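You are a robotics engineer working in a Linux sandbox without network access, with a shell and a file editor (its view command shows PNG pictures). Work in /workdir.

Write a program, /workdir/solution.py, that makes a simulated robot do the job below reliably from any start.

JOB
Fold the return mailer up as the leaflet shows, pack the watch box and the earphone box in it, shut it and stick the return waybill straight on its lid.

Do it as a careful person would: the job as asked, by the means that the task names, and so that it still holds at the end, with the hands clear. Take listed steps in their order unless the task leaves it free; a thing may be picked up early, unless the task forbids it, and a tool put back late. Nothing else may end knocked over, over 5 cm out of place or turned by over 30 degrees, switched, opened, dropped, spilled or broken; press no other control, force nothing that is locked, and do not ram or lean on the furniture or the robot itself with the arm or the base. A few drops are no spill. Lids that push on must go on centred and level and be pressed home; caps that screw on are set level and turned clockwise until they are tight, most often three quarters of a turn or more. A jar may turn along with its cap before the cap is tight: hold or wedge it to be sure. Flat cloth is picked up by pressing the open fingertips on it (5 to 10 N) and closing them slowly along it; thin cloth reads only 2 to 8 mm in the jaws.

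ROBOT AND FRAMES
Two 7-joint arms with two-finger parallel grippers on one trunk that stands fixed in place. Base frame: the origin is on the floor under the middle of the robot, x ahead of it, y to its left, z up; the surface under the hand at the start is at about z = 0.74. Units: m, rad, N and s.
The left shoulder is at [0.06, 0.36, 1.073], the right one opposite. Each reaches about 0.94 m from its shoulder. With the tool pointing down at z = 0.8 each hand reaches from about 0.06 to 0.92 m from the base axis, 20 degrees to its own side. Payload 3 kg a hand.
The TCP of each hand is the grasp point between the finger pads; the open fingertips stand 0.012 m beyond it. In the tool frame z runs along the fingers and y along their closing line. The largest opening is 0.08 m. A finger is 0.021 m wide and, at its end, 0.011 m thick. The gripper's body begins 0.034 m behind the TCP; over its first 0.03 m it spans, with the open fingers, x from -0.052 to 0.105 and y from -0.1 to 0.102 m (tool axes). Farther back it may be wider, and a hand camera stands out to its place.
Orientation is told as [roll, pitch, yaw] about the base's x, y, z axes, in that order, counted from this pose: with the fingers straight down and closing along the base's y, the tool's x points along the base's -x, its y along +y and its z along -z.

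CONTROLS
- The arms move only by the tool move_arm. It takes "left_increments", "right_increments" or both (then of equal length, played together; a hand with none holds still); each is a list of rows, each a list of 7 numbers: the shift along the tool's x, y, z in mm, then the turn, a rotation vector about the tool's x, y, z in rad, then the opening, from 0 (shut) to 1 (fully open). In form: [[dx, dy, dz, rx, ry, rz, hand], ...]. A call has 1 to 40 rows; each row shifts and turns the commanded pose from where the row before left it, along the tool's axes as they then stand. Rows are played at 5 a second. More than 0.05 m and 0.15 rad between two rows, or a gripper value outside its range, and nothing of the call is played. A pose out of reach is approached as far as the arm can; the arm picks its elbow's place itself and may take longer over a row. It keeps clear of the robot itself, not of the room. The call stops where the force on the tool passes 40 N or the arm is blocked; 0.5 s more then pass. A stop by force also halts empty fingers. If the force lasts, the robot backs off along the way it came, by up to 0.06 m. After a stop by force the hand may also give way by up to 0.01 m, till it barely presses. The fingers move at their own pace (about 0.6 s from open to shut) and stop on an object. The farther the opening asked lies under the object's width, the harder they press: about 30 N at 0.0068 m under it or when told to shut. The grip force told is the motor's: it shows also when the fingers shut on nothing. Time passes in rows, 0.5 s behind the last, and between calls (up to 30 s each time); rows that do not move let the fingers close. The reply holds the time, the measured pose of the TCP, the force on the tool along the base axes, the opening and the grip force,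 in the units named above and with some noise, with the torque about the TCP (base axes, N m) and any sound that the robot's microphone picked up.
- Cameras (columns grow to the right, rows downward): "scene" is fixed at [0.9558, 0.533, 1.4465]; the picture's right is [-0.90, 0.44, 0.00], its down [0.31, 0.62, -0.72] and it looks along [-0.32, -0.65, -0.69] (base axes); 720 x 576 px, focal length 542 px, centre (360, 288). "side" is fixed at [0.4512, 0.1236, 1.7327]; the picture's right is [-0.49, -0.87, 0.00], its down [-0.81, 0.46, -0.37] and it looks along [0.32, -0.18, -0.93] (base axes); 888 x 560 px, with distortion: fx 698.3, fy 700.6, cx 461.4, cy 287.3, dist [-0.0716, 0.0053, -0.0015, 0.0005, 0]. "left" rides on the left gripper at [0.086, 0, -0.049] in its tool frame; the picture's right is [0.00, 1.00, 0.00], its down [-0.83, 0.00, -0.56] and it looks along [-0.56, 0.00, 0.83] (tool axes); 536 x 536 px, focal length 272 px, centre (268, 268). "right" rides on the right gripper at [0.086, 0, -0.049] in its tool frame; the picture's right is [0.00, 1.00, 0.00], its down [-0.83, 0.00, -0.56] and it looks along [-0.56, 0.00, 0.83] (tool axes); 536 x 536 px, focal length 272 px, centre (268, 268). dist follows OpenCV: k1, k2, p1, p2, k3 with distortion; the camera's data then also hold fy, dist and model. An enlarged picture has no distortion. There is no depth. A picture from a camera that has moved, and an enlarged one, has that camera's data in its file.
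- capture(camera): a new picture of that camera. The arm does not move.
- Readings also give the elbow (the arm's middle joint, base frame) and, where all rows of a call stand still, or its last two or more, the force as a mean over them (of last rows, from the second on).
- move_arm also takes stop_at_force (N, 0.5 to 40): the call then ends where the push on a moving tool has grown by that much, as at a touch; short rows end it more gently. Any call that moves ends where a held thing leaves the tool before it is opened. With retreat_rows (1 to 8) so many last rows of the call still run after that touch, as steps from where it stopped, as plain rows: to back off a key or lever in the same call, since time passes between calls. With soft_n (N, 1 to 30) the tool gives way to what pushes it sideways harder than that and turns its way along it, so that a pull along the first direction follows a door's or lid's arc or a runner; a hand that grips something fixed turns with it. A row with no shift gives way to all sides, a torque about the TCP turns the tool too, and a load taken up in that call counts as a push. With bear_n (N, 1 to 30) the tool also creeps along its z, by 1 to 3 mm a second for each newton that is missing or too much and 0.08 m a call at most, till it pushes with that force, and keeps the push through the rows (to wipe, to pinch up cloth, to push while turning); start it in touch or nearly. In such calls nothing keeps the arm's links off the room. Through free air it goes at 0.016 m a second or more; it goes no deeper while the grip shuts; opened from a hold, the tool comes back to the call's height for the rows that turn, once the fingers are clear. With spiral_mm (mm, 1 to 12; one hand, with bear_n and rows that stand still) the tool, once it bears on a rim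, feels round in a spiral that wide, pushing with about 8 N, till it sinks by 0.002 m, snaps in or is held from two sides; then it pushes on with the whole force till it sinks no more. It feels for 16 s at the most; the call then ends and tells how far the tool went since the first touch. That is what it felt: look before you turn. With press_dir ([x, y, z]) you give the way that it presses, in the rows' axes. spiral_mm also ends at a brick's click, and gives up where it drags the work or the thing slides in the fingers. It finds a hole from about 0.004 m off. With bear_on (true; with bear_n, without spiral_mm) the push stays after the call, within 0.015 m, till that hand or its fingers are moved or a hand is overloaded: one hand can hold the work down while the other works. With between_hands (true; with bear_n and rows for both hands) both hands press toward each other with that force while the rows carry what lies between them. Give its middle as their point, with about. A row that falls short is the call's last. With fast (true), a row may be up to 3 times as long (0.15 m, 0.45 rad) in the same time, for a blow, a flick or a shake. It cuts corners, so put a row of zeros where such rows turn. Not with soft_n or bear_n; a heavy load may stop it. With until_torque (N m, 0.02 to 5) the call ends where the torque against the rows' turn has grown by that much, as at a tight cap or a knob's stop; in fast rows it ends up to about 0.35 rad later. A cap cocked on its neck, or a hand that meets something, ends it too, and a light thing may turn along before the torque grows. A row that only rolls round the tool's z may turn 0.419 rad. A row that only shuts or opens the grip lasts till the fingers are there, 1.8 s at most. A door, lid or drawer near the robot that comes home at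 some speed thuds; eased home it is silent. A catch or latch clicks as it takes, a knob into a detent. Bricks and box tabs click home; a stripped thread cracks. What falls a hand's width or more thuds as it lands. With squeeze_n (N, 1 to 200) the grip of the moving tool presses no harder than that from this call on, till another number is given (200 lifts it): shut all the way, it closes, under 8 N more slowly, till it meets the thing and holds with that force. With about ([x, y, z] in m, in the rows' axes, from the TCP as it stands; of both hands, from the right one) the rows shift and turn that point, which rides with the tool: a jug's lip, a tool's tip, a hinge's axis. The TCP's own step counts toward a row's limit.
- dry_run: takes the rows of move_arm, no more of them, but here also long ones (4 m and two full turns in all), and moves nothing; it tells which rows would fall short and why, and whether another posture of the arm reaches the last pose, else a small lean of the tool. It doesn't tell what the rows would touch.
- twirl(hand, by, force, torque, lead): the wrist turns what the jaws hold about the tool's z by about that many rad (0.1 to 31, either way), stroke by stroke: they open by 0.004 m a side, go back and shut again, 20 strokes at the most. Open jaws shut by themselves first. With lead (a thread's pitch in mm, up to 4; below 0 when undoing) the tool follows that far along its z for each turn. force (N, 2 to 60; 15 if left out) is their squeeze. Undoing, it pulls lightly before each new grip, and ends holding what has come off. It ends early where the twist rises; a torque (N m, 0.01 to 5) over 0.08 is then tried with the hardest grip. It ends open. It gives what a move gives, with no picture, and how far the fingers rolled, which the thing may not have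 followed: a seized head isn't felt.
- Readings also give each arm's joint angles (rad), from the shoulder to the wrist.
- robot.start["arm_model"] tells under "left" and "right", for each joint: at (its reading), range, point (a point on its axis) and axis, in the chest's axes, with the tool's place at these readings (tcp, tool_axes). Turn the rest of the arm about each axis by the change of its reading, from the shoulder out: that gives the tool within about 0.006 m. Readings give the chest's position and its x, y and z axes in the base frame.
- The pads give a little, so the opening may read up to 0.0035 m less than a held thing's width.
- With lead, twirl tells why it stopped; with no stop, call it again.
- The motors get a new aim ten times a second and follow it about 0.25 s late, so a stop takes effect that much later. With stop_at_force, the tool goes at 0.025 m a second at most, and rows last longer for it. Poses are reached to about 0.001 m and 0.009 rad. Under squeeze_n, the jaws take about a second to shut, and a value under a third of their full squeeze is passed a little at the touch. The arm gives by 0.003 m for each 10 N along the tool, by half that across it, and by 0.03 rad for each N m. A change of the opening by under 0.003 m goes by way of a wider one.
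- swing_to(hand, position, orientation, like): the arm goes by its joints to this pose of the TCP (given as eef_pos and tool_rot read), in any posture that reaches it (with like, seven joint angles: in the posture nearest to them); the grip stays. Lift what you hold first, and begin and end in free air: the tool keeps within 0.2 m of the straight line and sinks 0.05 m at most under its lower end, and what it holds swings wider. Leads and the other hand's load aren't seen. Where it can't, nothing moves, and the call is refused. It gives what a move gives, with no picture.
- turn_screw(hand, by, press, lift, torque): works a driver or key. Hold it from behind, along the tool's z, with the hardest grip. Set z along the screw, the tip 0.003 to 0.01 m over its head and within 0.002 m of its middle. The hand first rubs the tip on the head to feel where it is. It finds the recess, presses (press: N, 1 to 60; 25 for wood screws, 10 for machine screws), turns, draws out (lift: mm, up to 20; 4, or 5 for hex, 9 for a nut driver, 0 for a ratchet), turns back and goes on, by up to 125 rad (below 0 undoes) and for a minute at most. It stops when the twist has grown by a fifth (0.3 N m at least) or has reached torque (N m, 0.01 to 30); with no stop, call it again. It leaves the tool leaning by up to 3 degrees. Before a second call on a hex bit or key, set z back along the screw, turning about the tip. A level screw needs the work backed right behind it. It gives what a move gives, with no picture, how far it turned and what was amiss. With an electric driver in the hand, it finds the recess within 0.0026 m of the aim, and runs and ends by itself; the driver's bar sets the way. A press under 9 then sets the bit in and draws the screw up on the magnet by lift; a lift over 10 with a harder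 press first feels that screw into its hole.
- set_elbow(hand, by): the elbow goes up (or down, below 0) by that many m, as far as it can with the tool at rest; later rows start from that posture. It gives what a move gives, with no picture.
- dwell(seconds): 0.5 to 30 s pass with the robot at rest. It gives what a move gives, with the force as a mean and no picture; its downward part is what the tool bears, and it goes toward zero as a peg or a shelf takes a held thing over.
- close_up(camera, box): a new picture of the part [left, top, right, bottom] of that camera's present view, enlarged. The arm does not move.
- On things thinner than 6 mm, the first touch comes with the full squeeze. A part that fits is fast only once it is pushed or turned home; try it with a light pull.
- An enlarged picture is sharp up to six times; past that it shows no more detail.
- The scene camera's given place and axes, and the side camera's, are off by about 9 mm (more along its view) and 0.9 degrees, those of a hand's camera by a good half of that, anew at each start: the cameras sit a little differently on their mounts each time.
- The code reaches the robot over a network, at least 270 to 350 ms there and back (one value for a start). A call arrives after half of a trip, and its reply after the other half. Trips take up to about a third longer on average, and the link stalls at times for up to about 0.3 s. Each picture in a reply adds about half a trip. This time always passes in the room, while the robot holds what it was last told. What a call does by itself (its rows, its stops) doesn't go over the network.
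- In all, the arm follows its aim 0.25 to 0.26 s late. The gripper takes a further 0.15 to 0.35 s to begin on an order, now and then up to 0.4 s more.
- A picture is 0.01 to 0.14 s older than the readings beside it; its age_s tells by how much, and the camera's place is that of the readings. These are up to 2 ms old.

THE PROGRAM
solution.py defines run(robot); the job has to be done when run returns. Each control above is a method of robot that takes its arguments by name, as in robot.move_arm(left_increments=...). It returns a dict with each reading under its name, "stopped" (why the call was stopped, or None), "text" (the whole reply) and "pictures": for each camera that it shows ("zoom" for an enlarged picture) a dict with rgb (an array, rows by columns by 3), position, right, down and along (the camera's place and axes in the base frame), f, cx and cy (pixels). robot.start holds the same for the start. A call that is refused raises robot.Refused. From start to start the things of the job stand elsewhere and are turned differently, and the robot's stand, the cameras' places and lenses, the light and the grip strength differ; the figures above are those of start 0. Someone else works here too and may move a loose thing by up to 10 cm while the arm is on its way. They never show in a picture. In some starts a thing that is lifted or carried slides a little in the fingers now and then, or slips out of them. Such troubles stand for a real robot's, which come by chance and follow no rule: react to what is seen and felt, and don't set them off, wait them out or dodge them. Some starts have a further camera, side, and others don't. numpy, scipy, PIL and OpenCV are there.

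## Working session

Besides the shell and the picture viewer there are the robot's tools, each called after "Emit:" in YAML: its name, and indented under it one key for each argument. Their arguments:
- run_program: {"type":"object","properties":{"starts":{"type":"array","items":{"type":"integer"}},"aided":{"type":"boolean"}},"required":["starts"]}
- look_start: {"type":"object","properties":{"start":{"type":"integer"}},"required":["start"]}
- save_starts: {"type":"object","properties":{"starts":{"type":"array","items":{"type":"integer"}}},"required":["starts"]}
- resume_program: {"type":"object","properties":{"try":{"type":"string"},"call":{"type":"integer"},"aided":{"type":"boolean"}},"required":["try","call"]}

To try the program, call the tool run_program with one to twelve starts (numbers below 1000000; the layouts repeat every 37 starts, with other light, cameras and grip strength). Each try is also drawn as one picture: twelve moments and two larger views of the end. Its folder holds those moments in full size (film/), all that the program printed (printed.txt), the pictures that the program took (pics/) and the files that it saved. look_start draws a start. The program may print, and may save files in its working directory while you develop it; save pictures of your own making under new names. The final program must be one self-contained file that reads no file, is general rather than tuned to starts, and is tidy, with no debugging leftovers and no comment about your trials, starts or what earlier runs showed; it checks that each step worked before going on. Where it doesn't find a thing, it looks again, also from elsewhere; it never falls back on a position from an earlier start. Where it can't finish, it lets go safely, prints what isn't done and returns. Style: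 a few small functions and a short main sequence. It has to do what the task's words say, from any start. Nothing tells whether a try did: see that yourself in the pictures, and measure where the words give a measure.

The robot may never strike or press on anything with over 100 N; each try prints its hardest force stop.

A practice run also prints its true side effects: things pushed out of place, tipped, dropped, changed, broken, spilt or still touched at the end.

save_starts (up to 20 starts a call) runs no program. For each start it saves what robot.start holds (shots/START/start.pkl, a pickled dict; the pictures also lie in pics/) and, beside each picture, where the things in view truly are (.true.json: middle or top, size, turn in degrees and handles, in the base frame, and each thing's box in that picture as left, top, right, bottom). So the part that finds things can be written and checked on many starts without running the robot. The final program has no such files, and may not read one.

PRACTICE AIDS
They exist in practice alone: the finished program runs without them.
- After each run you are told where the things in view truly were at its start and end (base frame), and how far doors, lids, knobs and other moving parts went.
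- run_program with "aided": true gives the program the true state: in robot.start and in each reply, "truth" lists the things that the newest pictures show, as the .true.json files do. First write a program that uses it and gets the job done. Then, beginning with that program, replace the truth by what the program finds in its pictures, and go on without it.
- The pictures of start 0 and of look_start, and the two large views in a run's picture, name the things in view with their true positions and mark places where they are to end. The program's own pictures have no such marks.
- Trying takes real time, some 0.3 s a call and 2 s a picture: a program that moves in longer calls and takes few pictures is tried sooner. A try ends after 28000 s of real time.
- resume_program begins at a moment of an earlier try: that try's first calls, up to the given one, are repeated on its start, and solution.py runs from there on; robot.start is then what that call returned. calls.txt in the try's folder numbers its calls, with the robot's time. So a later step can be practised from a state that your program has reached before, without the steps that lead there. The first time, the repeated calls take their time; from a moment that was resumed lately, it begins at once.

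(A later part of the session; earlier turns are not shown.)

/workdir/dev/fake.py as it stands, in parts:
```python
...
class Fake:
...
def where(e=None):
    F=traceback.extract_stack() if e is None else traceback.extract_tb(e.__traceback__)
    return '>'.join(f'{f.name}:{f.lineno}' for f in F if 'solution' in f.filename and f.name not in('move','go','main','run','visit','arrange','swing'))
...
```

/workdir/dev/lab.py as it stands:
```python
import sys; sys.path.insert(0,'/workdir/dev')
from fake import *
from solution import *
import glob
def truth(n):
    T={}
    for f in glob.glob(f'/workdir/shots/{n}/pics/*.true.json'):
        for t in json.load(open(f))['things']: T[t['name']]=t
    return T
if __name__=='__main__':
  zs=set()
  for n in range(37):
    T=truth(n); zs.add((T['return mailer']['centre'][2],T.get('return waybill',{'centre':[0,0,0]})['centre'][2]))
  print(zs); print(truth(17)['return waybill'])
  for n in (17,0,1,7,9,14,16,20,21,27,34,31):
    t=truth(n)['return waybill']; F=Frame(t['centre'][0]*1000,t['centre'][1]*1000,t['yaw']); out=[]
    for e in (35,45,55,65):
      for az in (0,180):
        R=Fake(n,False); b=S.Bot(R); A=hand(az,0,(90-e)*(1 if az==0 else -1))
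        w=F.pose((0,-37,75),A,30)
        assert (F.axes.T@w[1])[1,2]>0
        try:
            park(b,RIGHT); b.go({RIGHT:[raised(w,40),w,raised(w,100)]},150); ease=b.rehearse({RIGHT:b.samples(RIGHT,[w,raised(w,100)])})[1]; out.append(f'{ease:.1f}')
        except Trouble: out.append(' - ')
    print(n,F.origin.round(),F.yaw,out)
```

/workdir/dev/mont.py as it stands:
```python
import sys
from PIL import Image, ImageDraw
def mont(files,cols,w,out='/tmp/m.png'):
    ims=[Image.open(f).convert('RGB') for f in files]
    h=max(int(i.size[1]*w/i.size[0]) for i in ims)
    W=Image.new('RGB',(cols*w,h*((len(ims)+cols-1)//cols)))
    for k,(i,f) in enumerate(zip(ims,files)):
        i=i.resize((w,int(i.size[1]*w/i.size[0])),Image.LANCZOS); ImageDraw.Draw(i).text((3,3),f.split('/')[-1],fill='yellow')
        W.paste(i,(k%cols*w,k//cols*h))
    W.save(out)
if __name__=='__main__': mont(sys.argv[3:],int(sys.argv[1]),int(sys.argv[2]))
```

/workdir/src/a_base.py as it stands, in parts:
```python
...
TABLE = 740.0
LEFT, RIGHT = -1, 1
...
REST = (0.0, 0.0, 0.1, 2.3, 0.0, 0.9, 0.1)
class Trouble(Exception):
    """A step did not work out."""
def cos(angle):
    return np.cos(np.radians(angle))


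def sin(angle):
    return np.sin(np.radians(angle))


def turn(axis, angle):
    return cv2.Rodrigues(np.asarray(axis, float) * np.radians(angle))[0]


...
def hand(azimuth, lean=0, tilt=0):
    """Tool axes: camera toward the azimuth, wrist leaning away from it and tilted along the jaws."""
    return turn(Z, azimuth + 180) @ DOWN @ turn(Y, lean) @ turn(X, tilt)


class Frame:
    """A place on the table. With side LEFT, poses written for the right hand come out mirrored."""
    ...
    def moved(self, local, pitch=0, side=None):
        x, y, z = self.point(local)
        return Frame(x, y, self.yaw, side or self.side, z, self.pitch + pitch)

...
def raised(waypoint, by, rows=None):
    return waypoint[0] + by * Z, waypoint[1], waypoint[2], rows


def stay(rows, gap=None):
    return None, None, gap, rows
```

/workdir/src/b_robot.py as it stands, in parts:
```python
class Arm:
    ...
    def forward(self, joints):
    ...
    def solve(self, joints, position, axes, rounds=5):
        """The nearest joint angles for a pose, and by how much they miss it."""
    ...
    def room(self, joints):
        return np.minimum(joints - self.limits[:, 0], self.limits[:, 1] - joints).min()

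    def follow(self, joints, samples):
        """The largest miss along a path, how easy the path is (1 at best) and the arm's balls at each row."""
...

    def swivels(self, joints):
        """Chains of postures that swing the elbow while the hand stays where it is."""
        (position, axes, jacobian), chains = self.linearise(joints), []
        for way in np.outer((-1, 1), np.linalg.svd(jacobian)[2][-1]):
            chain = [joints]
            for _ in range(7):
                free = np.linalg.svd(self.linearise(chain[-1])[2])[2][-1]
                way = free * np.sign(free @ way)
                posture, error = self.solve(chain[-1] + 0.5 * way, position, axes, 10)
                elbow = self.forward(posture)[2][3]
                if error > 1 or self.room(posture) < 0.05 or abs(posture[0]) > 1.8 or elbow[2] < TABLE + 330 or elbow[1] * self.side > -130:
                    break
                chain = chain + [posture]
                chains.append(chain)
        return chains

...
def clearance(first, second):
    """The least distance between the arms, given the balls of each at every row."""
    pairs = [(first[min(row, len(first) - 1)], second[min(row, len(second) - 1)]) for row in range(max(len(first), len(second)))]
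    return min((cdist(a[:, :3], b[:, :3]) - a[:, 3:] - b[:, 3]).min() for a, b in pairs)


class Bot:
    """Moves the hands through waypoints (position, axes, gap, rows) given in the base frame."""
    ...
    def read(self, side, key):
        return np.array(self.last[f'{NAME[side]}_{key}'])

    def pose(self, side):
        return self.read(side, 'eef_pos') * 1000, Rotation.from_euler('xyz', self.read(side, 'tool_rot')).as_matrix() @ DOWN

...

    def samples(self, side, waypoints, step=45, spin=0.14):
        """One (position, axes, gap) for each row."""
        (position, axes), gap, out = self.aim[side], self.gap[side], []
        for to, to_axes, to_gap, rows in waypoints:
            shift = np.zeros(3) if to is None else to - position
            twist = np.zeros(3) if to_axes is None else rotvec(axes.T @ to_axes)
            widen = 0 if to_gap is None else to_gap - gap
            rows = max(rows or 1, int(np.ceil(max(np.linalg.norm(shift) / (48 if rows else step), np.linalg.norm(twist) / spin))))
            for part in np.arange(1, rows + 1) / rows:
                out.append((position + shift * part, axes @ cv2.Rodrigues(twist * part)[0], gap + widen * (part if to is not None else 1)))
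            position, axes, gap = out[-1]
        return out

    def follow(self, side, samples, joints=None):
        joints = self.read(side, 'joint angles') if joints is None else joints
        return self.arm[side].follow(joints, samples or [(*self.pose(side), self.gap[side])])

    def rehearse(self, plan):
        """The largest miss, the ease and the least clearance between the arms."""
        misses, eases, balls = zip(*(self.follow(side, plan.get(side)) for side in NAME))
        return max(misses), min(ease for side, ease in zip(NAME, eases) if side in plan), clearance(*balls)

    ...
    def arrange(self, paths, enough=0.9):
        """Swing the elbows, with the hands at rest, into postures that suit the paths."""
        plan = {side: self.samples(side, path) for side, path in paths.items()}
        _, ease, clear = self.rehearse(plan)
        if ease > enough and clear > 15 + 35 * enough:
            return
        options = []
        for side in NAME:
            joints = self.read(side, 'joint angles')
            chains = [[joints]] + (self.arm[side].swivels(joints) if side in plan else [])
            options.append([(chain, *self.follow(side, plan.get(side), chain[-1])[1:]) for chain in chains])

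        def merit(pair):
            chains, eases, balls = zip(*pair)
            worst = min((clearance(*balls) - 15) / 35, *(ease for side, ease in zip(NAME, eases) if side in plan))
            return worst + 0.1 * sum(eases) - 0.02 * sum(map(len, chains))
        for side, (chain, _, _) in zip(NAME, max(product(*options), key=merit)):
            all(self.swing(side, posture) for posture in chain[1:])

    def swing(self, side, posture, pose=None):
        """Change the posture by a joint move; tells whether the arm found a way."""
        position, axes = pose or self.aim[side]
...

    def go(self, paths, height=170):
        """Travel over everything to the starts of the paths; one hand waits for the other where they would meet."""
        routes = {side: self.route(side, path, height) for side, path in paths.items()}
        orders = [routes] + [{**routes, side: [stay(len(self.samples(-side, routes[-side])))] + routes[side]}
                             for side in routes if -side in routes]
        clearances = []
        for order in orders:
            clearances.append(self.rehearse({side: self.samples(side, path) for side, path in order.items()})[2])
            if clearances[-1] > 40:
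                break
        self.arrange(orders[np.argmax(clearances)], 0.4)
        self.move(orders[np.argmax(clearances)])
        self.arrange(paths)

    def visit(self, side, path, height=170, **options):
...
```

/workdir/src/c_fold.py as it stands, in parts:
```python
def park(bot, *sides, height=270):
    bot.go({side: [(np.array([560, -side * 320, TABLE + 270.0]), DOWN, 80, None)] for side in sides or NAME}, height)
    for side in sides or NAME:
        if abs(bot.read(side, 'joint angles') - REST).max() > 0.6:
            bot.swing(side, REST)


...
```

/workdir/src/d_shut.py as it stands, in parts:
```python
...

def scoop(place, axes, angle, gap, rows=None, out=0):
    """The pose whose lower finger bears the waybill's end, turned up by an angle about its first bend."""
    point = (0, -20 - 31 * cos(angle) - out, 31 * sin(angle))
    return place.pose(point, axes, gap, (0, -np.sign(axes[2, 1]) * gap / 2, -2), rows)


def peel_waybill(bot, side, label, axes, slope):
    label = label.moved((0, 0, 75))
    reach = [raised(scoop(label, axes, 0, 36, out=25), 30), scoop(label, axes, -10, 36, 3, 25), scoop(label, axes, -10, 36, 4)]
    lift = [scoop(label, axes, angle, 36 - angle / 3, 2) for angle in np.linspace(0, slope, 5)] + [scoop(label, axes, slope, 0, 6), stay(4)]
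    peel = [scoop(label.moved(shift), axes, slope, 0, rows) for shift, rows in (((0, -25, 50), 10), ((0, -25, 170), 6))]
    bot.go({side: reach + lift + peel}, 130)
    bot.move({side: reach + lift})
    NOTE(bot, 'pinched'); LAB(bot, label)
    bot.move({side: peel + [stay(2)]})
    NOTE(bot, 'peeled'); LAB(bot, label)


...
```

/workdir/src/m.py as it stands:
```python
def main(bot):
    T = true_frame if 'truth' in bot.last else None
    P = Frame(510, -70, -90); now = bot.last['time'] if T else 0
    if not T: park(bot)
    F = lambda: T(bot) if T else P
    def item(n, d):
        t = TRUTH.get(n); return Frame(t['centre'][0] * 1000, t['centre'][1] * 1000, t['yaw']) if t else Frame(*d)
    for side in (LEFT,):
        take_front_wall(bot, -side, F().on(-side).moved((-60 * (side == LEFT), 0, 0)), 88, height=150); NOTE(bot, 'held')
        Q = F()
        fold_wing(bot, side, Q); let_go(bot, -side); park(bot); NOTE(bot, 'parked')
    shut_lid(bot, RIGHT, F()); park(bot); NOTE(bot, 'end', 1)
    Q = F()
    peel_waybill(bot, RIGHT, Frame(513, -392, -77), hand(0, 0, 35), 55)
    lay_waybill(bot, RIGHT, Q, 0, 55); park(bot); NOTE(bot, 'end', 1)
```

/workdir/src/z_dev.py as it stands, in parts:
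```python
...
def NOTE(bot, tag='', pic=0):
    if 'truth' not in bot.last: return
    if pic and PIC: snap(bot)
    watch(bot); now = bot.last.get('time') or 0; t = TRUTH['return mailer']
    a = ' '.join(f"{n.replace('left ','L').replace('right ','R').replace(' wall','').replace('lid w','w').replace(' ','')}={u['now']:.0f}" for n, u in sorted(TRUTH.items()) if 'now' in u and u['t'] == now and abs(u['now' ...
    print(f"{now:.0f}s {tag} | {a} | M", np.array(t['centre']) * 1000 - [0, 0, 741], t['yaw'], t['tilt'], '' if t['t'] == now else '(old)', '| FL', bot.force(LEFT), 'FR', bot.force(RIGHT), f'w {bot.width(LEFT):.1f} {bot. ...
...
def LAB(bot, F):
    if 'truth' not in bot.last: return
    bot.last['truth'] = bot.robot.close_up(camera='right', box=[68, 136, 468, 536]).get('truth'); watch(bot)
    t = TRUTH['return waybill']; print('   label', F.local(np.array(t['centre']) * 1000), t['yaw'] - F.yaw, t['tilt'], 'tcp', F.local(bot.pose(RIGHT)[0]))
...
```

```bash
cd /workdir; python3 - <<'E'
import re
s=open('src/b_robot.py').read()
s=s.replace('''                elbow = self.forward(posture)[2][3]
                if error > 1 or self.room(posture) < 0.05 or abs(posture[0]) > 1.8 or elbow[2] < TABLE + 330 or elbow[1] * self.side > -130:
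                    break
''','''                if error > 1 or not self.sound(posture):
                    break
''')
s=s.replace('''    def swivels(self, joints):''','''    def sound(self, joints):
        elbow = self.forward(joints)[2][3]
        return self.room(joints) > 0.05 and abs(joints[0]) < 1.8 and elbow[2] > TABLE + 330 and elbow[1] * self.side < -130

    def postures(self, position, axes):
        """Quite different postures that reach the same pose."""
        seeds = product((-1, 0, 1), (-2.2, -1, 1, 2.2), (-2.5, -0.8, 0.9))
        found = [self.solve(np.array([a, -0.2, -a, 2.3, b, 0.9, c]), position, axes, 40) for a, b, c in seeds]
        return [posture for posture, error in found if error < 1 and self.sound(posture)]

    def swivels(self, joints):''')
s=s.replace('''    def samples(self, side, waypoints, step=45, spin=0.14):
        """One (position, axes, gap) for each row."""
        (position, axes), gap, out = self.aim[side], self.gap[side], []''','''    def samples(self, side, waypoints, step=45, spin=0.14, start=None):
        """One (position, axes, gap) for each row."""
        (position, axes), gap, out = start or self.aim[side], self.gap[side], []''')
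s=s.replace('''    def go(self, paths, height=170):''','''    def best_posture(self, side, path):
        """The merit of the posture from which a path is easiest, and that posture, high over the path's start."""
        over = np.r_[path[0][0][:2], max(path[0][0][2], TABLE + 260)], path[0][1]
        samples, other, options = self.samples(side, path, start=over), self.follow(-side, None)[2], [(-9, REST, over)]
        for posture in self.arm[side].postures(*over):
            _, ease, balls = self.follow(side, samples, posture)
            options.append((min(ease, (clearance(balls, other) - 15) / 35) - 0.02 * abs(posture - REST).sum(), posture, over))
        return max(options, key=lambda option: option[0])

    def leap(self, side, path):
        """Get to a path's start by a joint move where the wrist cannot turn there in its stride."""
        position, axes = self.aim[side]
        self.move({side: [(np.r_[position[:2], max(position[2], TABLE + 260)], axes, path[0][2], None)]})
        if not self.swing(side, *self.best_posture(side, path)[1:]):
            raise Trouble('the arm finds no way')
        self.move({side: path[:1]})

    def go(self, paths, height=170):''')
s=s.replace('''        self.arrange(orders[np.argmax(clearances)], 0.4)
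        self.move(orders[np.argmax(clearances)])
        self.arrange(paths)
''','''        order = orders[np.argmax(clearances)]
        if self.arrange(order, 0.4) > -0.3:
            self.move(order)
        else:
            for side, path in paths.items():
                self.leap(side, path)
        if self.arrange(paths) < -0.3 and len(paths) == 1:
            self.leap(*paths, *paths.values())
''')
s=s.replace('''        """Swing the elbows, with the hands at rest, into postures that suit the paths."""''','''        """Swing the elbows, with the hands at rest, into postures that suit the paths; tells how well they do."""''')
s=s.replace('''        if ease > enough and clear > 15 + 35 * enough:
            return
''','''        if ease > enough and clear > 15 + 35 * enough:
            return enough
''')
s=s.replace('''            all(self.swing(side, posture) for posture in chain[1:])
''','''            all(self.swing(side, posture) for posture in chain[1:])
        _, ease, clear = self.rehearse(plan)
        return min(ease, (clear - 15) / 35)
''')
open('src/b_robot.py','w').write(s)
s=open('src/d_shut.py').read()
i=s.index('def scoop')
s=s[:i]+'''def scoop(place, azimuth, angle, gap, rows=None, out=0):
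    """The pose whose lower finger bears the waybill's end, turned up by an angle about its first bend."""
    axes = hand(azimuth, 0, (90 - SLOPE) * cos(azimuth)) @ turn(Y, LEAN)
    return place.pose((0, -20 - 31 * cos(angle) - out, 31 * sin(angle)), axes, gap, (0, -np.sign(axes[2, 1]) * gap / 2, -2), rows)


SLOPE, LEAN = 55, 50
def peel_path(label, azimuth):
    label = label.moved((0, 0, 75))
    reach = [raised(scoop(label, azimuth, 0, 36, out=25), 30), scoop(label, azimuth, -10, 36, 3, 25), scoop(label, azimuth, -10, 36, 4)]
    lift = [scoop(label, azimuth, angle, 36 - angle / 3, 2) for angle in np.linspace(0, SLOPE, 5)]
    peel = [scoop(label.moved(shift), azimuth, SLOPE, 0, rows) for shift, rows in (((0, -25, 50), 10), ((0, -25, 170), 6))]
    return reach + lift + [scoop(label, azimuth, SLOPE, 0, 6), stay(4)] + peel


def lay_path(frame, azimuth):
    def held(angle, up, gap=0, rows=2, out=0):
        shift = (0, 76.5 - 4 * (1 - angle / (SLOPE + 6)) - 71 * cos(angle), 66 + 71 * sin(angle) + up)
        return scoop(frame.moved(shift), azimuth, SLOPE, gap, rows, out)
    down = [held(SLOPE + 6, 45), held(SLOPE + 6, 0, rows=6)] + [held(angle, 1) for angle in np.linspace(SLOPE, 0, 8)]
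    return down + [stay(3), held(0, 1, 24, 5), held(0, 1, 24, 10, 35), held(0, 80, 24, 5, 45)]


def stick_waybill(bot, label, frame, azimuth=None):
    side = RIGHT
    if azimuth is None:
        azimuth = max((0, 180), key=lambda azimuth: min(bot.best_posture(side, path)[0] for path in (peel_path(label, azimuth), lay_path(frame, azimuth))))
    path = peel_path(label, azimuth)
    bot.go({side: path}, 150)
    bot.move({side: path[:3] + [stay(2)]})
    NOTE(bot, 'under'); LAB(bot, label)
    bot.move({side: path[3:-2]})
    NOTE(bot, 'pinched'); LAB(bot, label)
    bot.move({side: path[-2:] + [stay(2)]})
    NOTE(bot, 'peeled'); LAB(bot, label)
    path, lid = lay_path(frame, azimuth), frame.moved((0, 1.5, 66))
    bot.go({side: path}, 190)
    bot.move({side: path[:2] + [stay(2)]})
    NOTE(bot, 'touch'); LAB(bot, lid)
    bot.move({side: path[2:-3]})
    NOTE(bot, 'laid'); LAB(bot, lid)
    bot.move({side: path[-3:-2] + [stay(2)]})
    NOTE(bot, 'opened'); LAB(bot, lid)
    bot.move({side: path[-2:-1] + [stay(2)]})
    NOTE(bot, 'off'); LAB(bot, lid)
    bot.move({side: path[-1:]})
    NOTE(bot, 'up', 1); LAB(bot, lid)
    dabs = [lid.pose((0, y, z), hand(0), 0, rows=rows) for y in (20, 40, 0, -20, -40) for z, rows in ((14 + 16 * (y == -40), 2), (-4.5, 4), (-4.5, 2), (14, 2))]
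    bot.go({side: [raised(dabs[0], 40)] + dabs}, 150)
    bot.move({side: dabs[:3]})
    NOTE(bot, 'dab')
    bot.move({side: dabs[3:-1]})
    NOTE(bot, 'dab')
    bot.move({side: dabs[-1:] + [raised(dabs[-1], 80)]})
    NOTE(bot, 'stuck', 1); LAB(bot, lid)
'''
open('src/d_shut.py','w').write(s)
s=open('src/m.py').read()
s=s[:s.index('    peel_waybill')]+"    stick_waybill(bot, Frame(513, -392, -77), Q); park(bot); NOTE(bot, 'end', 1)\n"
open('src/m.py','w').write(s)
E
./mk; cat > /tmp/t.py <<'E'
import sys; sys.path.insert(0,'/workdir/dev')
from lab import *
from multiprocessing import Pool
LB={2:(398,-351,-68),5:(412,-412,-96),7:(432,-480,-123),34:(403,-361,-100),13:(445,-370,-58),20:(408,-291,-75),21:(710,-243,-80),0:(744,-408,-79),17:(513,-392,-77),19:(627,-410,-126),9:(673,-426,-53),31:(538,-504,-99)}
def one(n):
    R=Fake(17,False); b=S.Bot(R); E=[]; mv=b.move; lp=b.leap; L=[]
    def move(paths,*a,**k):
        E.append(b.rehearse({s:b.samples(s,p) for s,p in paths.items()})[1]); mv(paths,*a,**k)
    def leap(*a): L.append(len(E)); lp(*a)
    try:
        park(b); b.move=move; b.leap=leap; stick_waybill(b,Frame(*LB[n]),Frame(510,-70,-90)); park(b); ok='ok'
    except Trouble as e: ok=str(e)+where(e)
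    return n,LB[n],ok,f'{R.t:.0f}s',L,np.round(E,1).tolist()
for r in Pool(2).imap(one,LB): print(*r)
E
time python3 /tmp/t.py
```

```text
2 (398, -351, -68) ok 67s [] [1.0, 1.0, 1.0, 1.0, 0.9, 1.0, 1.0, 1.0, 1.0, 1.0, 1.0, 1.0, 1.0, 1.0, 1.0]
5 (412, -412, -96) ok 72s [] [0.4, 0.6, 1.0, 0.3, 0.2, 0.6, 0.3, 0.3, 0.3, 0.5, 0.5, 0.2, 0.2, 0.3, 1.0]
7 (432, -480, -123) ok 56s [] [1, 1, 1, 1, 1, 1, 1, 1, 1, 1, 1, 1, 1, 1, 1]
34 (403, -361, -100) ok 71s [] [0.6, 0.7, 1.0, 0.6, 0.6, 1.0, 1.0, 1.0, 1.0, 1.0, 1.0, 1.0, 1.0, 1.0, 1.0]
13 (445, -370, -58) ok 59s [] [1, 1, 1, 1, 1, 1, 1, 1, 1, 1, 1, 1, 1, 1, 1]
20 (408, -291, -75) ok 77s [] [0.4, 0.6, 1.0, 0.4, 0.5, 0.5, 0.2, 0.2, 0.3, 0.4, 1.0, 1.0, 1.0, 1.0, 1.0]
21 (710, -243, -80) ok 59s [] [1, 1, 1, 1, 1, 1, 1, 1, 1, 1, 1, 1, 1, 1, 1]
0 (744, -408, -79) ok 59s [] [1, 1, 1, 1, 1, 1, 1, 1, 1, 1, 1, 1, 1, 1, 1]
17 (513, -392, -77) ok 59s [] [1, 1, 1, 1, 1, 1, 1, 1, 1, 1, 1, 1, 1, 1, 1]
19 (627, -410, -126) ok 60s [] [1, 1, 1, 1, 1, 1, 1, 1, 1, 1, 1, 1, 1, 1, 1]
9 (673, -426, -53) ok 59s [] [1, 1, 1, 1, 1, 1, 1, 1, 1, 1, 1, 1, 1, 1, 1]
31 (538, -504, -99) ok 60s [] [1, 1, 1, 1, 1, 1, 1, 1, 1, 1, 1, 1, 1, 1, 1]
real	1m41.290s
user	3m15.614s
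sys	0m0.412s
```

Emit:
resume_program:
  try: "051_start17"
  call: 135
  aided: true

```text
start 17: the program ran to its end; ended at 700 s after 73 calls; force stops 0; side effects: none; picture: runs/054_start17/film.png
truly, at the start (base frame, m): return mailer middle [0.496, -0.049, 0.741], turned -85.0 degrees; watch box middle [0.57, 0.255, 0.749], turned -16.0 degrees; return mailer inside top [0.5, -0.049, 0.743], turned -85.0 degrees; earphone box middle [0.752, 0.164, 0.749], turned -120.0 degrees; return waybill middle [0.515, -0.358, 0.815], turned -88.0 degrees; return mailer left back ear middle [0.576, 0.086, 0.741], turned to 0.0 degrees (shut 90.0, open 0.0); return mailer left lid wing middle [0.67, 0.083, 0.741], turned to 0.0 degrees (shut 90.0, open 0.0); return mailer left inner wall middle [0.477, 0.154, 0.741], turned to 0.0 degrees (shut 90.0, open 0.0); return mailer left wall top middle [0.48, 0.12, 0.741], turned to 0.0 degrees (shut 90.0, open 0.0); return mailer left outer wall middle [0.484, 0.086, 0.741], turned to 0.0 degrees (shut 90.0, open 0.0); label feeder middle [0.547, -0.357, 0.777], turned -88.0 degrees; return mailer right inner wall middle [0.514, -0.252, 0.741], turned to 0.0 degrees (shut 90.0, open 0.0); return mailer right wall top middle [0.511, -0.218, 0.741], turned to 0.0 degrees (shut 90.0, open 0.0); return mailer lid middle [0.68, -0.032, 0.741], turned to -0.0 degrees (shut 90.0, open 0.0); return mailer right outer wall middle [0.508, -0.183, 0.741], turned to 0.0 degrees (shut 90.0, open 0.0); return mailer back wall middle [0.589, -0.04, 0.741], turned to -0.0 degrees (shut 90.0, open 0.0)
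truly, at the end (base frame, m): return mailer middle [0.502, -0.068, 0.741], turned -89.0 degrees; watch box middle [0.498, -0.063, 0.77], turned -83.0 degrees; return mailer inside top [0.506, -0.068, 0.743], turned -89.0 degrees; earphone box middle [0.509, -0.067, 0.752], turned 180.0 degrees; return waybill middle [0.501, -0.068, 0.804], turned -89.0 degrees; label feeder middle [0.544, -0.385, 0.777], turned -77.0 degrees; return mailer right wall top middle [0.503, -0.168, 0.805], turned to 80.6 degrees (shut 90.0, open 0.0); return mailer right back ear middle [0.536, -0.167, 0.771], turned to 89.6 degrees (shut 90.0, open 0.0); return mailer right outer wall middle [0.503, -0.171, 0.773], turned to 89.6 degrees (shut 90.0, open 0.0); return mailer right inner wall middle [0.503, -0.164, 0.775], turned to 98.7 degrees (shut 90.0, open 0.0); return mailer right lid wing middle [0.503, -0.156, 0.779], turned to 99.6 degrees (shut 90.0, open 0.0); return mailer right front ear middle [0.466, -0.169, 0.774], turned to 89.5 degrees (shut 90.0, open 0.0); barrel plug middle [0.584, -0.51, 0.746], turned -90.0 degrees; return mailer lid middle [0.502, -0.068, 0.802], turned to 91.2 degrees (shut 90.0, open 0.0); return mailer back wall middle [0.562, -0.067, 0.773], turned to 91.0 degrees (shut 90.0, open 0.0); lock lead middle [0.468, -0.534, 0.743]
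truly, parts that move: return mailer left back ear turns from 90 (shut) to 0 (open) degrees: 0 at the start, 0 to 89.5 on the way, 89.5 at the end; return mailer left lid wing turns from 90 (shut) to 0 (open) degrees: 0 at the start, -0.7 to 172 on the way, 102.7 at the end; return mailer left inner wall turns from 90 (shut) to 0 (open) degrees: 0 at the start, 0 to 98.1 on the way, 98.1 at the end; return mailer left wall top turns from 90 (shut) to 0 (open) degrees: 0 at the start, 0 to 81.3 on the way, 81.1 at the end; return mailer left outer wall turns from 90 (shut) to 0 (open) degrees: 0 at the start, 0 to 89.6 on the way, 89.6 at the end; return mailer right inner wall turns from 90 (shut) to 0 (open) degrees: 0 at the start, 0 to 98.9 on the way, 98.7 at the end; return mailer right wall top turns from 90 (shut) to 0 (open) degrees: 0 at the start, 0 to 80.6 on the way, 80.6 at the end; return mailer lid turns from 90 (shut) to 0 (open) degrees: -0 at the start, -3.1 to 91.2 on the way, 91.2 at the end
FL [-0.1 -0.1  0.2] FR [1.8 0.1 2.4] w 79.5 0.0 
   label [ -0.1  -9.2 102. ] 0.0 54 tcp [ -1.9 -37.2 100.1]
650s peeled | Lwalltop=81 Rbackear=90 Rinner=99 Rwing=100 Router=90 Rwalltop=81 | M [503. -67.   0.] -89.0 0  | FL [ 0.2  0.1 -0.4] FR [-0.1  0.4  0.3] w 79.5 0.0 
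   label [ -0.8 -38.8 228. ] 0.0 61 tcp [ -2.2 -63.4 269.7]
657s touch | back=91 front=84 Linner=98 Lwing=103 Louter=90 Lwalltop=81 lid=91 Rinner=99 Rwing=100 Rwalltop=81 tuckflap=88 | M [503. -67.   0.] -89.0 0  | FL [-0.1 -0.6  0.1] FR [ 0.2 -0.1  0.1] w 79.5 0.0 
   label [ 0.5 27.5 45. ] 0.0 62 tcp [-1.2  3.1 86.9]
662s laid | back=91 front=84 Lfrontear=90 Linner=98 Lwing=103 Lwalltop=81 lid=91 Rinner=99 Rwing=100 Rwalltop=81 tuckflap=88 | M [503. -68.   0.] -89.0 0  | FL [-0.  -0.1  0.2] FR [0.5 0.8 0.1] w 79.5 0.0 
   label [ 1.1  4.5 14. ] 0.0 1 tcp [ -0.7 -37.8  26.1]
665s opened | back=91 front=84 Lfrontear=90 Linner=98 Lwing=103 Lwalltop=81 lid=90 Rinner=99 Rwing=100 Rwalltop=81 tuckflap=89 | M [501. -68.   0.] -89.0 0  | FL [-0.2 -0.1 -0.3] FR [-0.  -0.2  0.3] w 79.5 24.7 
   label [ 1.1  4.5 14. ] 0.0 1 tcp [ -0.7 -28.2  33. ]
669s off | front=84 Lfrontear=90 Linner=98 Lwing=103 Louter=90 Lwalltop=81 lid=90 Rinner=99 Rwing=100 Rwalltop=81 tuckflap=89 | M [501. -68.   0.] -89.0 0  | FL [ 0.1 -0.3 -0.1] FR [-0.1  0.2 -0.1] w 79.5 24.7 
   label [ 0.9 -4.5 -1. ] 0.0 1 tcp [ -0.9 -63.3  32.1]
671s up | front=84 Lfrontear=90 Linner=98 Lwing=103 Louter=90 Lwalltop=81 lid=90 Rinner=99 Rwing=100 Rwalltop=81 tuckflap=89 | M [501. -68.   0.] -89.0 0  | FL [-0.8  0.  -1.1] FR [-0.1  0.5 -0.4] w 79.5 24.7 
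   label [ 0.9 -4.5 -1. ] 0.0 1 tcp [ -0.  -72.5 111.3]
682s dab | back=91 front=84 Linner=98 Lwing=103 Lwalltop=81 lid=91 Rbackear=90 Rinner=99 Rwing=100 Rwalltop=81 tuckflap=88 | M [501. -68.   0.] -89.0 0  | FL [ 0.  -0.1 -0.1] FR [-3.1 -2.1  9.5] w 79.5 0.0 
691s dab | back=91 front=84 Lfrontear=90 Linner=98 Lwing=103 Lwalltop=81 lid=91 Rinner=99 Rwing=100 Rwalltop=81 tuckflap=88 | M [502. -68.   0.] -89.0 0  | FL [-0.1 -0.  -0.2] FR [ 0.3  0.3 -0.2] w 79.5 0.0 
693s stuck | back=91 front=84 Lfrontear=90 Linner=98 Lwing=103 Lwalltop=81 lid=91 Rinner=99 Rwing=100 Rwalltop=81 tuckflap=88 | M [502. -68.   0.] -89.0 0  | FL [0.1 0.2 0.4] FR [ 0.3 -0.3 -1.7] w 79.5 0.0 
   label [ 1.  -3.5 -2. ] 0.0 2 tcp [  1.3 -39.9 106.9]
699s end | back=91 lid=91 Rbackear=90 Rinner=99 Rwing=100 Router=90 Rwalltop=81 | M [502. -68.   0.] -89.0 0  | FL [-0.4 -0.1  0.8] FR [-0.1 -0.4  0.1] w 79.5 79.5
```

```bash
cd /workdir; grep -A1 -E "under|pinched" runs/054_start17/printed.txt | cut -c1-250; ls runs/054_start17/pics | tail -22; python3 dev/mont.py 4 400 $(ls runs/054_start17/pics/*.png | tail -14)
```

```text
640s under | Rbackear=90 Rfrontear=90 Rinner=99 Router=90 Rwalltop=81 | M [503. -67.   0.] -89.0 0  | FL [-0.2  0.3  0.1] FR [0.3 0.  0. ] w 79.5 36.0 
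   label [ 0.  0. 75.] 0.0 0 tcp [ -1.8 -34.9  79.2]
645s pinched | Rbackear=90 Rinner=99 Rwing=100 Router=90 Rwalltop=81 | M [503. -67.   0.] -89.0 0  | FL [-0.1 -0.1  0.2] FR [1.8 0.1 2.4] w 79.5 0.0 
   label [ -0.1  -9.2 102. ] 0.0 54 tcp [ -1.9 -37.2 100.1]
238_zoom.json
238_zoom.png
240_zoom.json
240_zoom.png
242_zoom.json
242_zoom.png
244_zoom.json
244_zoom.png
245_zoom.json
245_zoom.png
246_zoom.json
246_zoom.png
252_zoom.json
252_zoom.png
253_zoom.json
253_zoom.png
254_zoom.json
254_zoom.png
256_zoom.json
256_zoom.png
257_zoom.json
257_zoom.png
```

View /tmp/m.png

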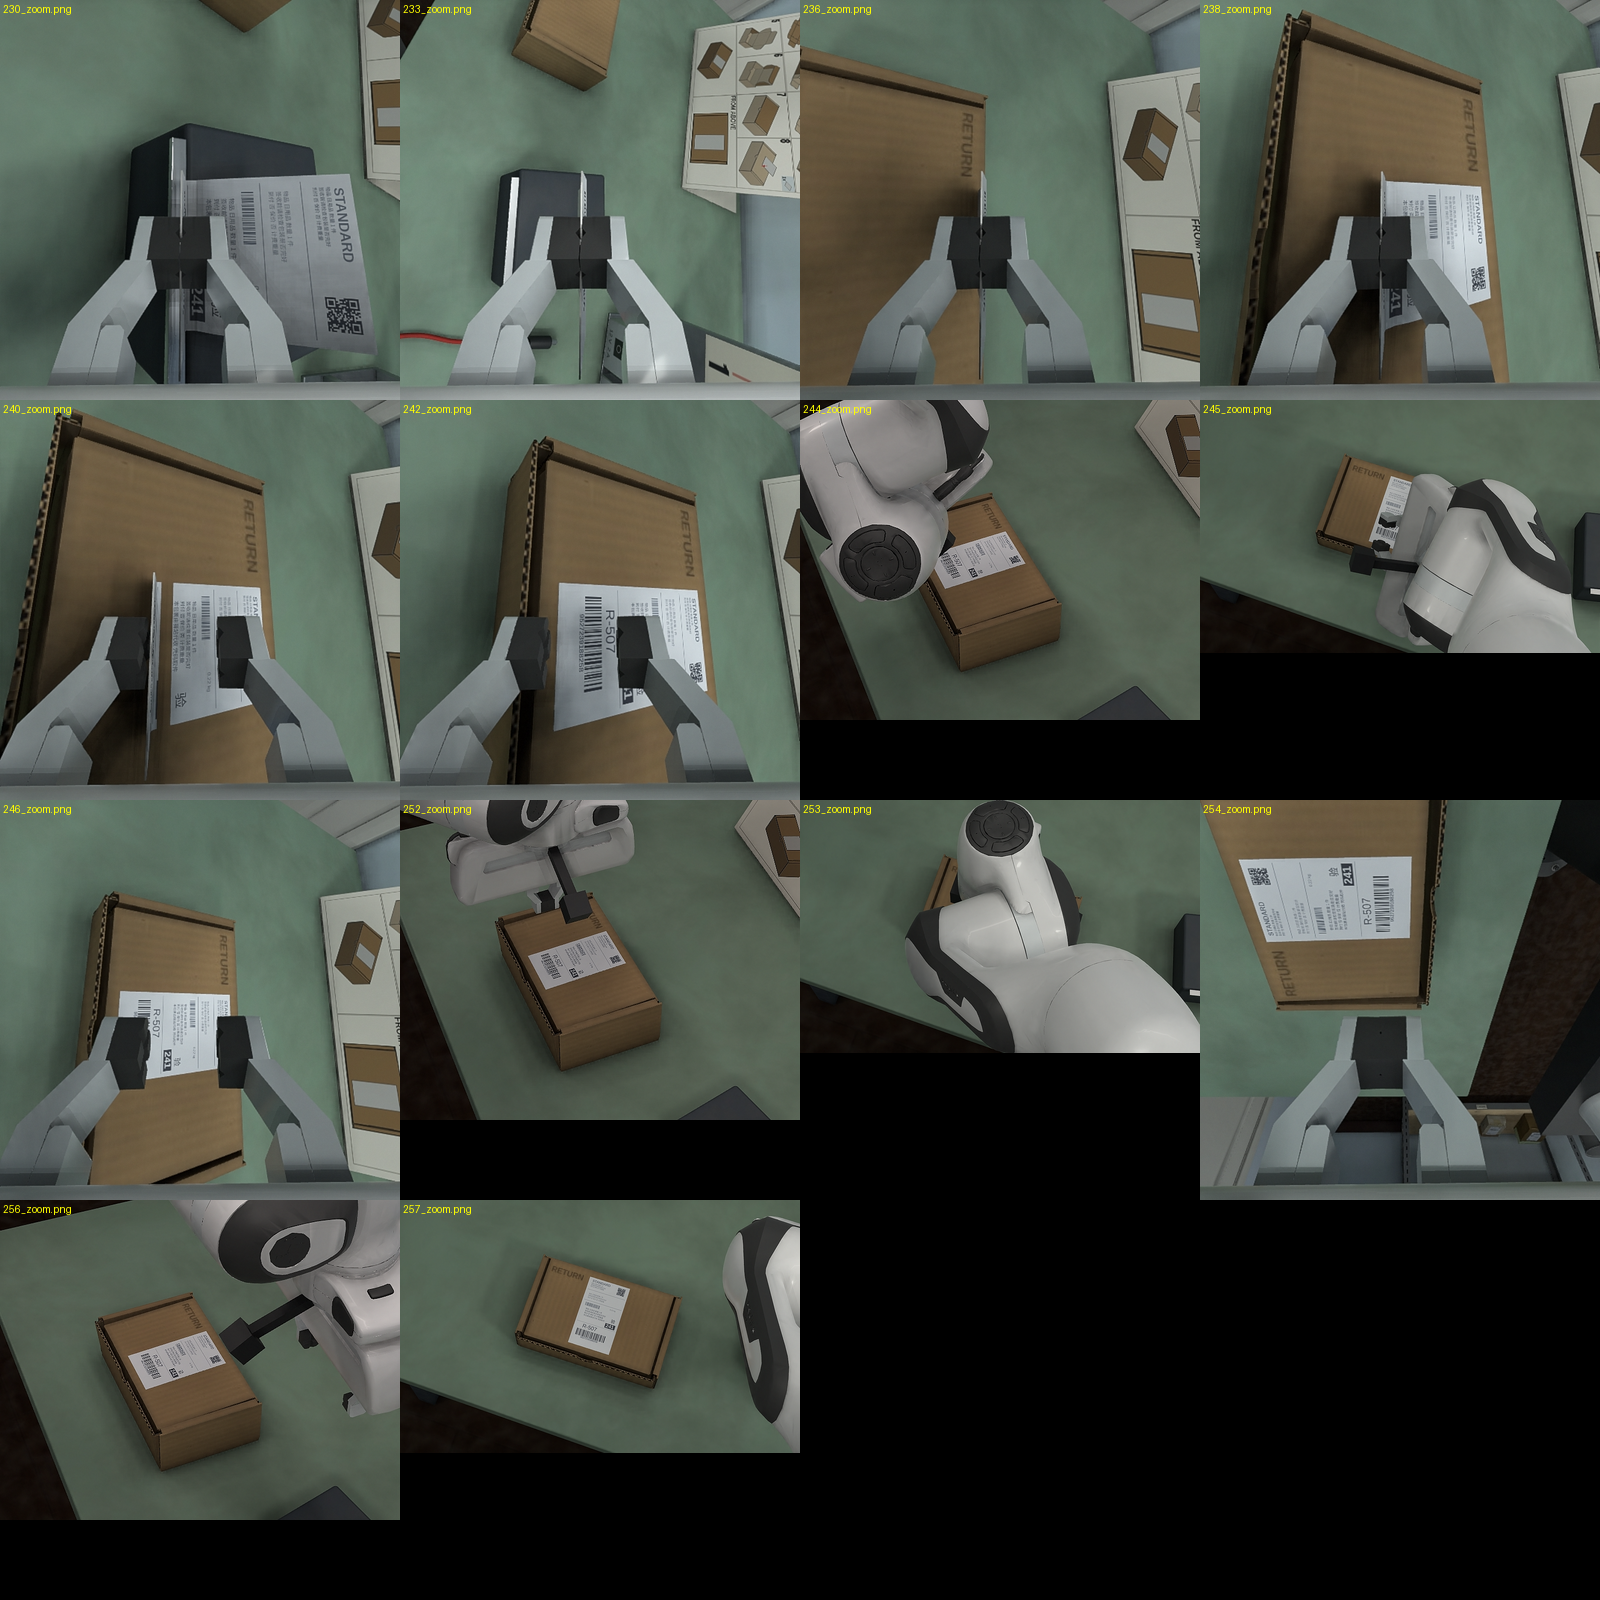

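```bash
cd /workdir; cp src/d_shut.py dev/d_shut_054.py; cat runs/054_start17/pics/256_zoom.json; echo; cat runs/054_start17/pics/254_zoom.json; echo; python3 - <<'E'
import pickle,numpy as np,cv2
for f in ('256','254','257'): print(cv2.imread(f'runs/054_start17/pics/{f}_zoom.png').shape)
np.set_printoptions(precision=2,suppress=True,linewidth=200)
for n in range(37):
    s=pickle.load(open(f'shots/{n}/start.pkl','rb')); P=s['pictures']
    print(n,*[f"{k}{p['rgb'].shape[1]}x{p['rgb'].shape[0]} f{p['f']:.0f}{'D' if 'dist' in p else ''} {np.array(p['position']) if k in('scene','side') else ''}" for k,p in sorted(P.items())])
print(P['scene'].keys(), s.keys())
E
```

```text
{"position": [0.1821, -0.9035, 1.7074], "right": [0.9198, -0.3923, 0.0], "down": [-0.273, -0.64, -0.7183], "along": [0.2818, 0.6607, -0.6957], "f": 1918.2, "cx": 412.1, "cy": 234.7, "age_s": 0.047}
{"position": [0.4665, -0.1546, 0.9613], "right": [-0.9999, -0.0164, 0.0024], "down": [-0.0124, 0.8277, 0.561], "along": [-0.0111, 0.5608, -0.8278], "f": 364.1, "cx": 268.0, "cy": 176.9, "age_s": 0.027}
(576, 720, 3)
(536, 536, 3)
(562, 888, 3)
0 left536x536 f272  right536x536 f272  scene720x576 f542 [0.96 0.53 1.45] side888x560 f698D [0.45 0.12 1.73]
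1 left536x536 f272  right536x536 f272  scene720x576 f791 [0.02 1.35 1.73] side888x560 f561D [ 0.4  -0.07  1.8 ]
2 left536x536 f272  right536x536 f272  scene720x576 f758 [ 0.18 -0.71  1.45] side888x560 f591D [ 0.18 -0.08  1.79]
3 left536x536 f272  right536x536 f272  scene720x576 f791 [0.67 0.91 1.78] side888x560 f579D [ 0.45 -0.18  1.76]
4 left536x536 f272  right536x536 f272  scene720x576 f610 [0.27 0.64 1.56] side888x560 f627D [ 0.33 -0.06  1.79]
5 left536x536 f272  right536x536 f272  scene720x576 f770 [ 0.08 -0.61  1.54] side888x560 f673D [ 0.31 -0.09  1.82]
6 left536x536 f272  right536x536 f272  scene720x576 f791 [-0.12 -0.84  1.7 ] side888x560 f580D [ 0.85 -0.19  1.77]
7 left536x536 f272  right536x536 f272  scene720x576 f562 [ 0.89 -0.58  1.62] side888x560 f736D [ 0.25 -0.12  2.15]
8 left536x536 f272  right536x536 f272  scene720x576 f791 [ 0.23 -1.12  1.56] side888x560 f736D [ 0.3  -0.28  2.12]
9 left536x536 f272  right536x536 f272  scene720x576 f683 [ 0.97 -0.85  1.38] side888x560 f579D [ 0.46 -0.09  1.81]
10 left536x536 f272  right536x536 f272  scene720x576 f791 [ 0.25 -1.    1.73] side888x560 f554D [ 0.38 -0.06  1.82]
11 left536x536 f272  right536x536 f272  scene720x576 f641 [0.37 0.62 1.42] side888x560 f736D [ 0.33 -0.32  1.77]
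12 left536x536 f272  right536x536 f272  scene720x576 f632 [0.32 0.75 1.34] side888x560 f693D [ 0.32 -0.08  1.78]
13 left536x536 f272  right536x536 f272  scene720x576 f726 [ 0.25 -0.72  1.5 ] side888x560 f614D [ 0.38 -0.09  1.81]
14 left536x536 f272  right536x536 f272  scene720x576 f691 [0.38 0.58 1.36] side888x560 f736D [ 0.15 -0.34  2.03]
15 left536x536 f272  right536x536 f272  scene720x576 f791 [-0.06  1.19  1.94] side888x560 f584D [0.16 0.02 1.75]
16 left536x536 f272  right536x536 f272  scene720x576 f533 [0.77 0.49 1.63] side888x560 f736D [ 0.25 -0.28  2.1 ]
17 left536x536 f272  right536x536 f272  scene720x576 f791 [ 0.18 -0.9   1.71] side888x560 f736D [ 0.11 -0.16  2.05]
18 left536x536 f272  right536x536 f272  scene720x576 f591 [0.87 0.45 1.5 ] side888x560 f736D [ 0.26 -0.11  2.06]
19 left536x536 f272  right536x536 f272  scene720x576 f724 [ 0.36 -0.75  1.42] side888x560 f475D [ 0.67 -0.09  1.8 ]
20 left536x536 f272  right536x536 f272  scene720x576 f715 [0.   0.64 1.4 ] side888x560 f513D [0.24 0.09 1.8 ]
21 left536x536 f272  right536x536 f272  scene720x576 f633 [0.43 0.78 1.43] side888x560 f577D [ 0.45 -0.18  1.76]
22 left536x536 f272  right536x536 f272  scene720x576 f569 [0.84 0.67 1.5 ] side888x560 f638D [ 0.36 -0.07  1.76]
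23 left536x536 f272  right536x536 f272  scene720x576 f791 [ 0.38 -0.9   1.37] side888x560 f736D [ 0.25 -0.34  2.12]
24 left536x536 f272  right536x536 f272  scene720x576 f791 [ 0.24 -1.01  1.51] side888x560 f736D [ 0.19 -0.13  2.08]
25 left536x536 f272  right536x536 f272  scene720x576 f733 [ 0.25 -0.62  1.54] side888x560 f736D [ 0.25 -0.07  2.12]
26 left536x536 f272  right536x536 f272  scene720x576 f769 [ 0.32 -0.96  1.35] side888x560 f569D [ 0.26 -0.18  1.78]
27 left536x536 f272  right536x536 f272  scene720x576 f791 [0.05 0.94 1.55] side888x560 f589D [ 0.39 -0.17  1.83]
28 left536x536 f272  right536x536 f272  scene720x576 f708 [ 0.23 -0.68  1.4 ] side888x560 f576D [ 0.38 -0.06  1.78]
29 left536x536 f272  right536x536 f272  scene720x576 f582 [ 0.79 -0.76  1.52] side888x560 f550D [ 0.31 -0.09  1.77]
30 left536x536 f272  right536x536 f272  scene720x576 f791 [-0.01 -1.26  1.94] side888x560 f736D [ 0.02 -0.06  2.03]
31 left536x536 f272  right536x536 f272  scene720x576 f640 [ 0.64 -0.91  1.42] side888x560 f736D [ 0.12 -0.21  2.09]
32 left536x536 f272  right536x536 f272  scene720x576 f791 [ 0.07 -0.6   1.49] side888x560 f736D [ 0.82 -0.2   2.07]
33 left536x536 f272  right536x536 f272  scene720x576 f739 [ 0.18 -0.6   1.39] side888x560 f663D [ 0.24 -0.01  1.71]
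34 left536x536 f272  right536x536 f272  scene720x576 f692 [ 0.23 -0.71  1.47] side888x560 f505D [ 0.33 -0.07  1.8 ]
35 left536x536 f272  right536x536 f272  scene720x576 f692 [ 0.42 -0.89  1.34] side888x560 f480D [ 0.5  -0.13  1.79]
36 left536x536 f272  right536x536 f272  scene720x576 f638 [0.46 0.52 1.53] side888x560 f714D [ 0.2  -0.27  1.73]
dict_keys(['position', 'right', 'down', 'along', 'f', 'cx', 'cy', 'age_s', 'rgb']) dict_keys(['stopped', 'text', 'time', 'left_eef_pos', 'left_tool_rot', 'left_contact_force', 'left_torque', 'left_grip_width', 'left_gripper_force', 'left_joint angles', 'left_elbow', 'right_eef_pos', 'right_tool_rot', 'right_contact_force', 'right_torque', 'right_grip_width', 'right_gripper_force', 'right_joint angles', 'right_elbow', 'chest position', 'chest axes', 'pictures', 'arm_model'])
```

```bash
cd /workdir; python3 dev/mont.py 4 480 $(for n in 0 2 5 7 9 14 21 22 26 31 34 35; do echo shots/$n/pics/000_scene.png; done)
```

```text
(no output)
```

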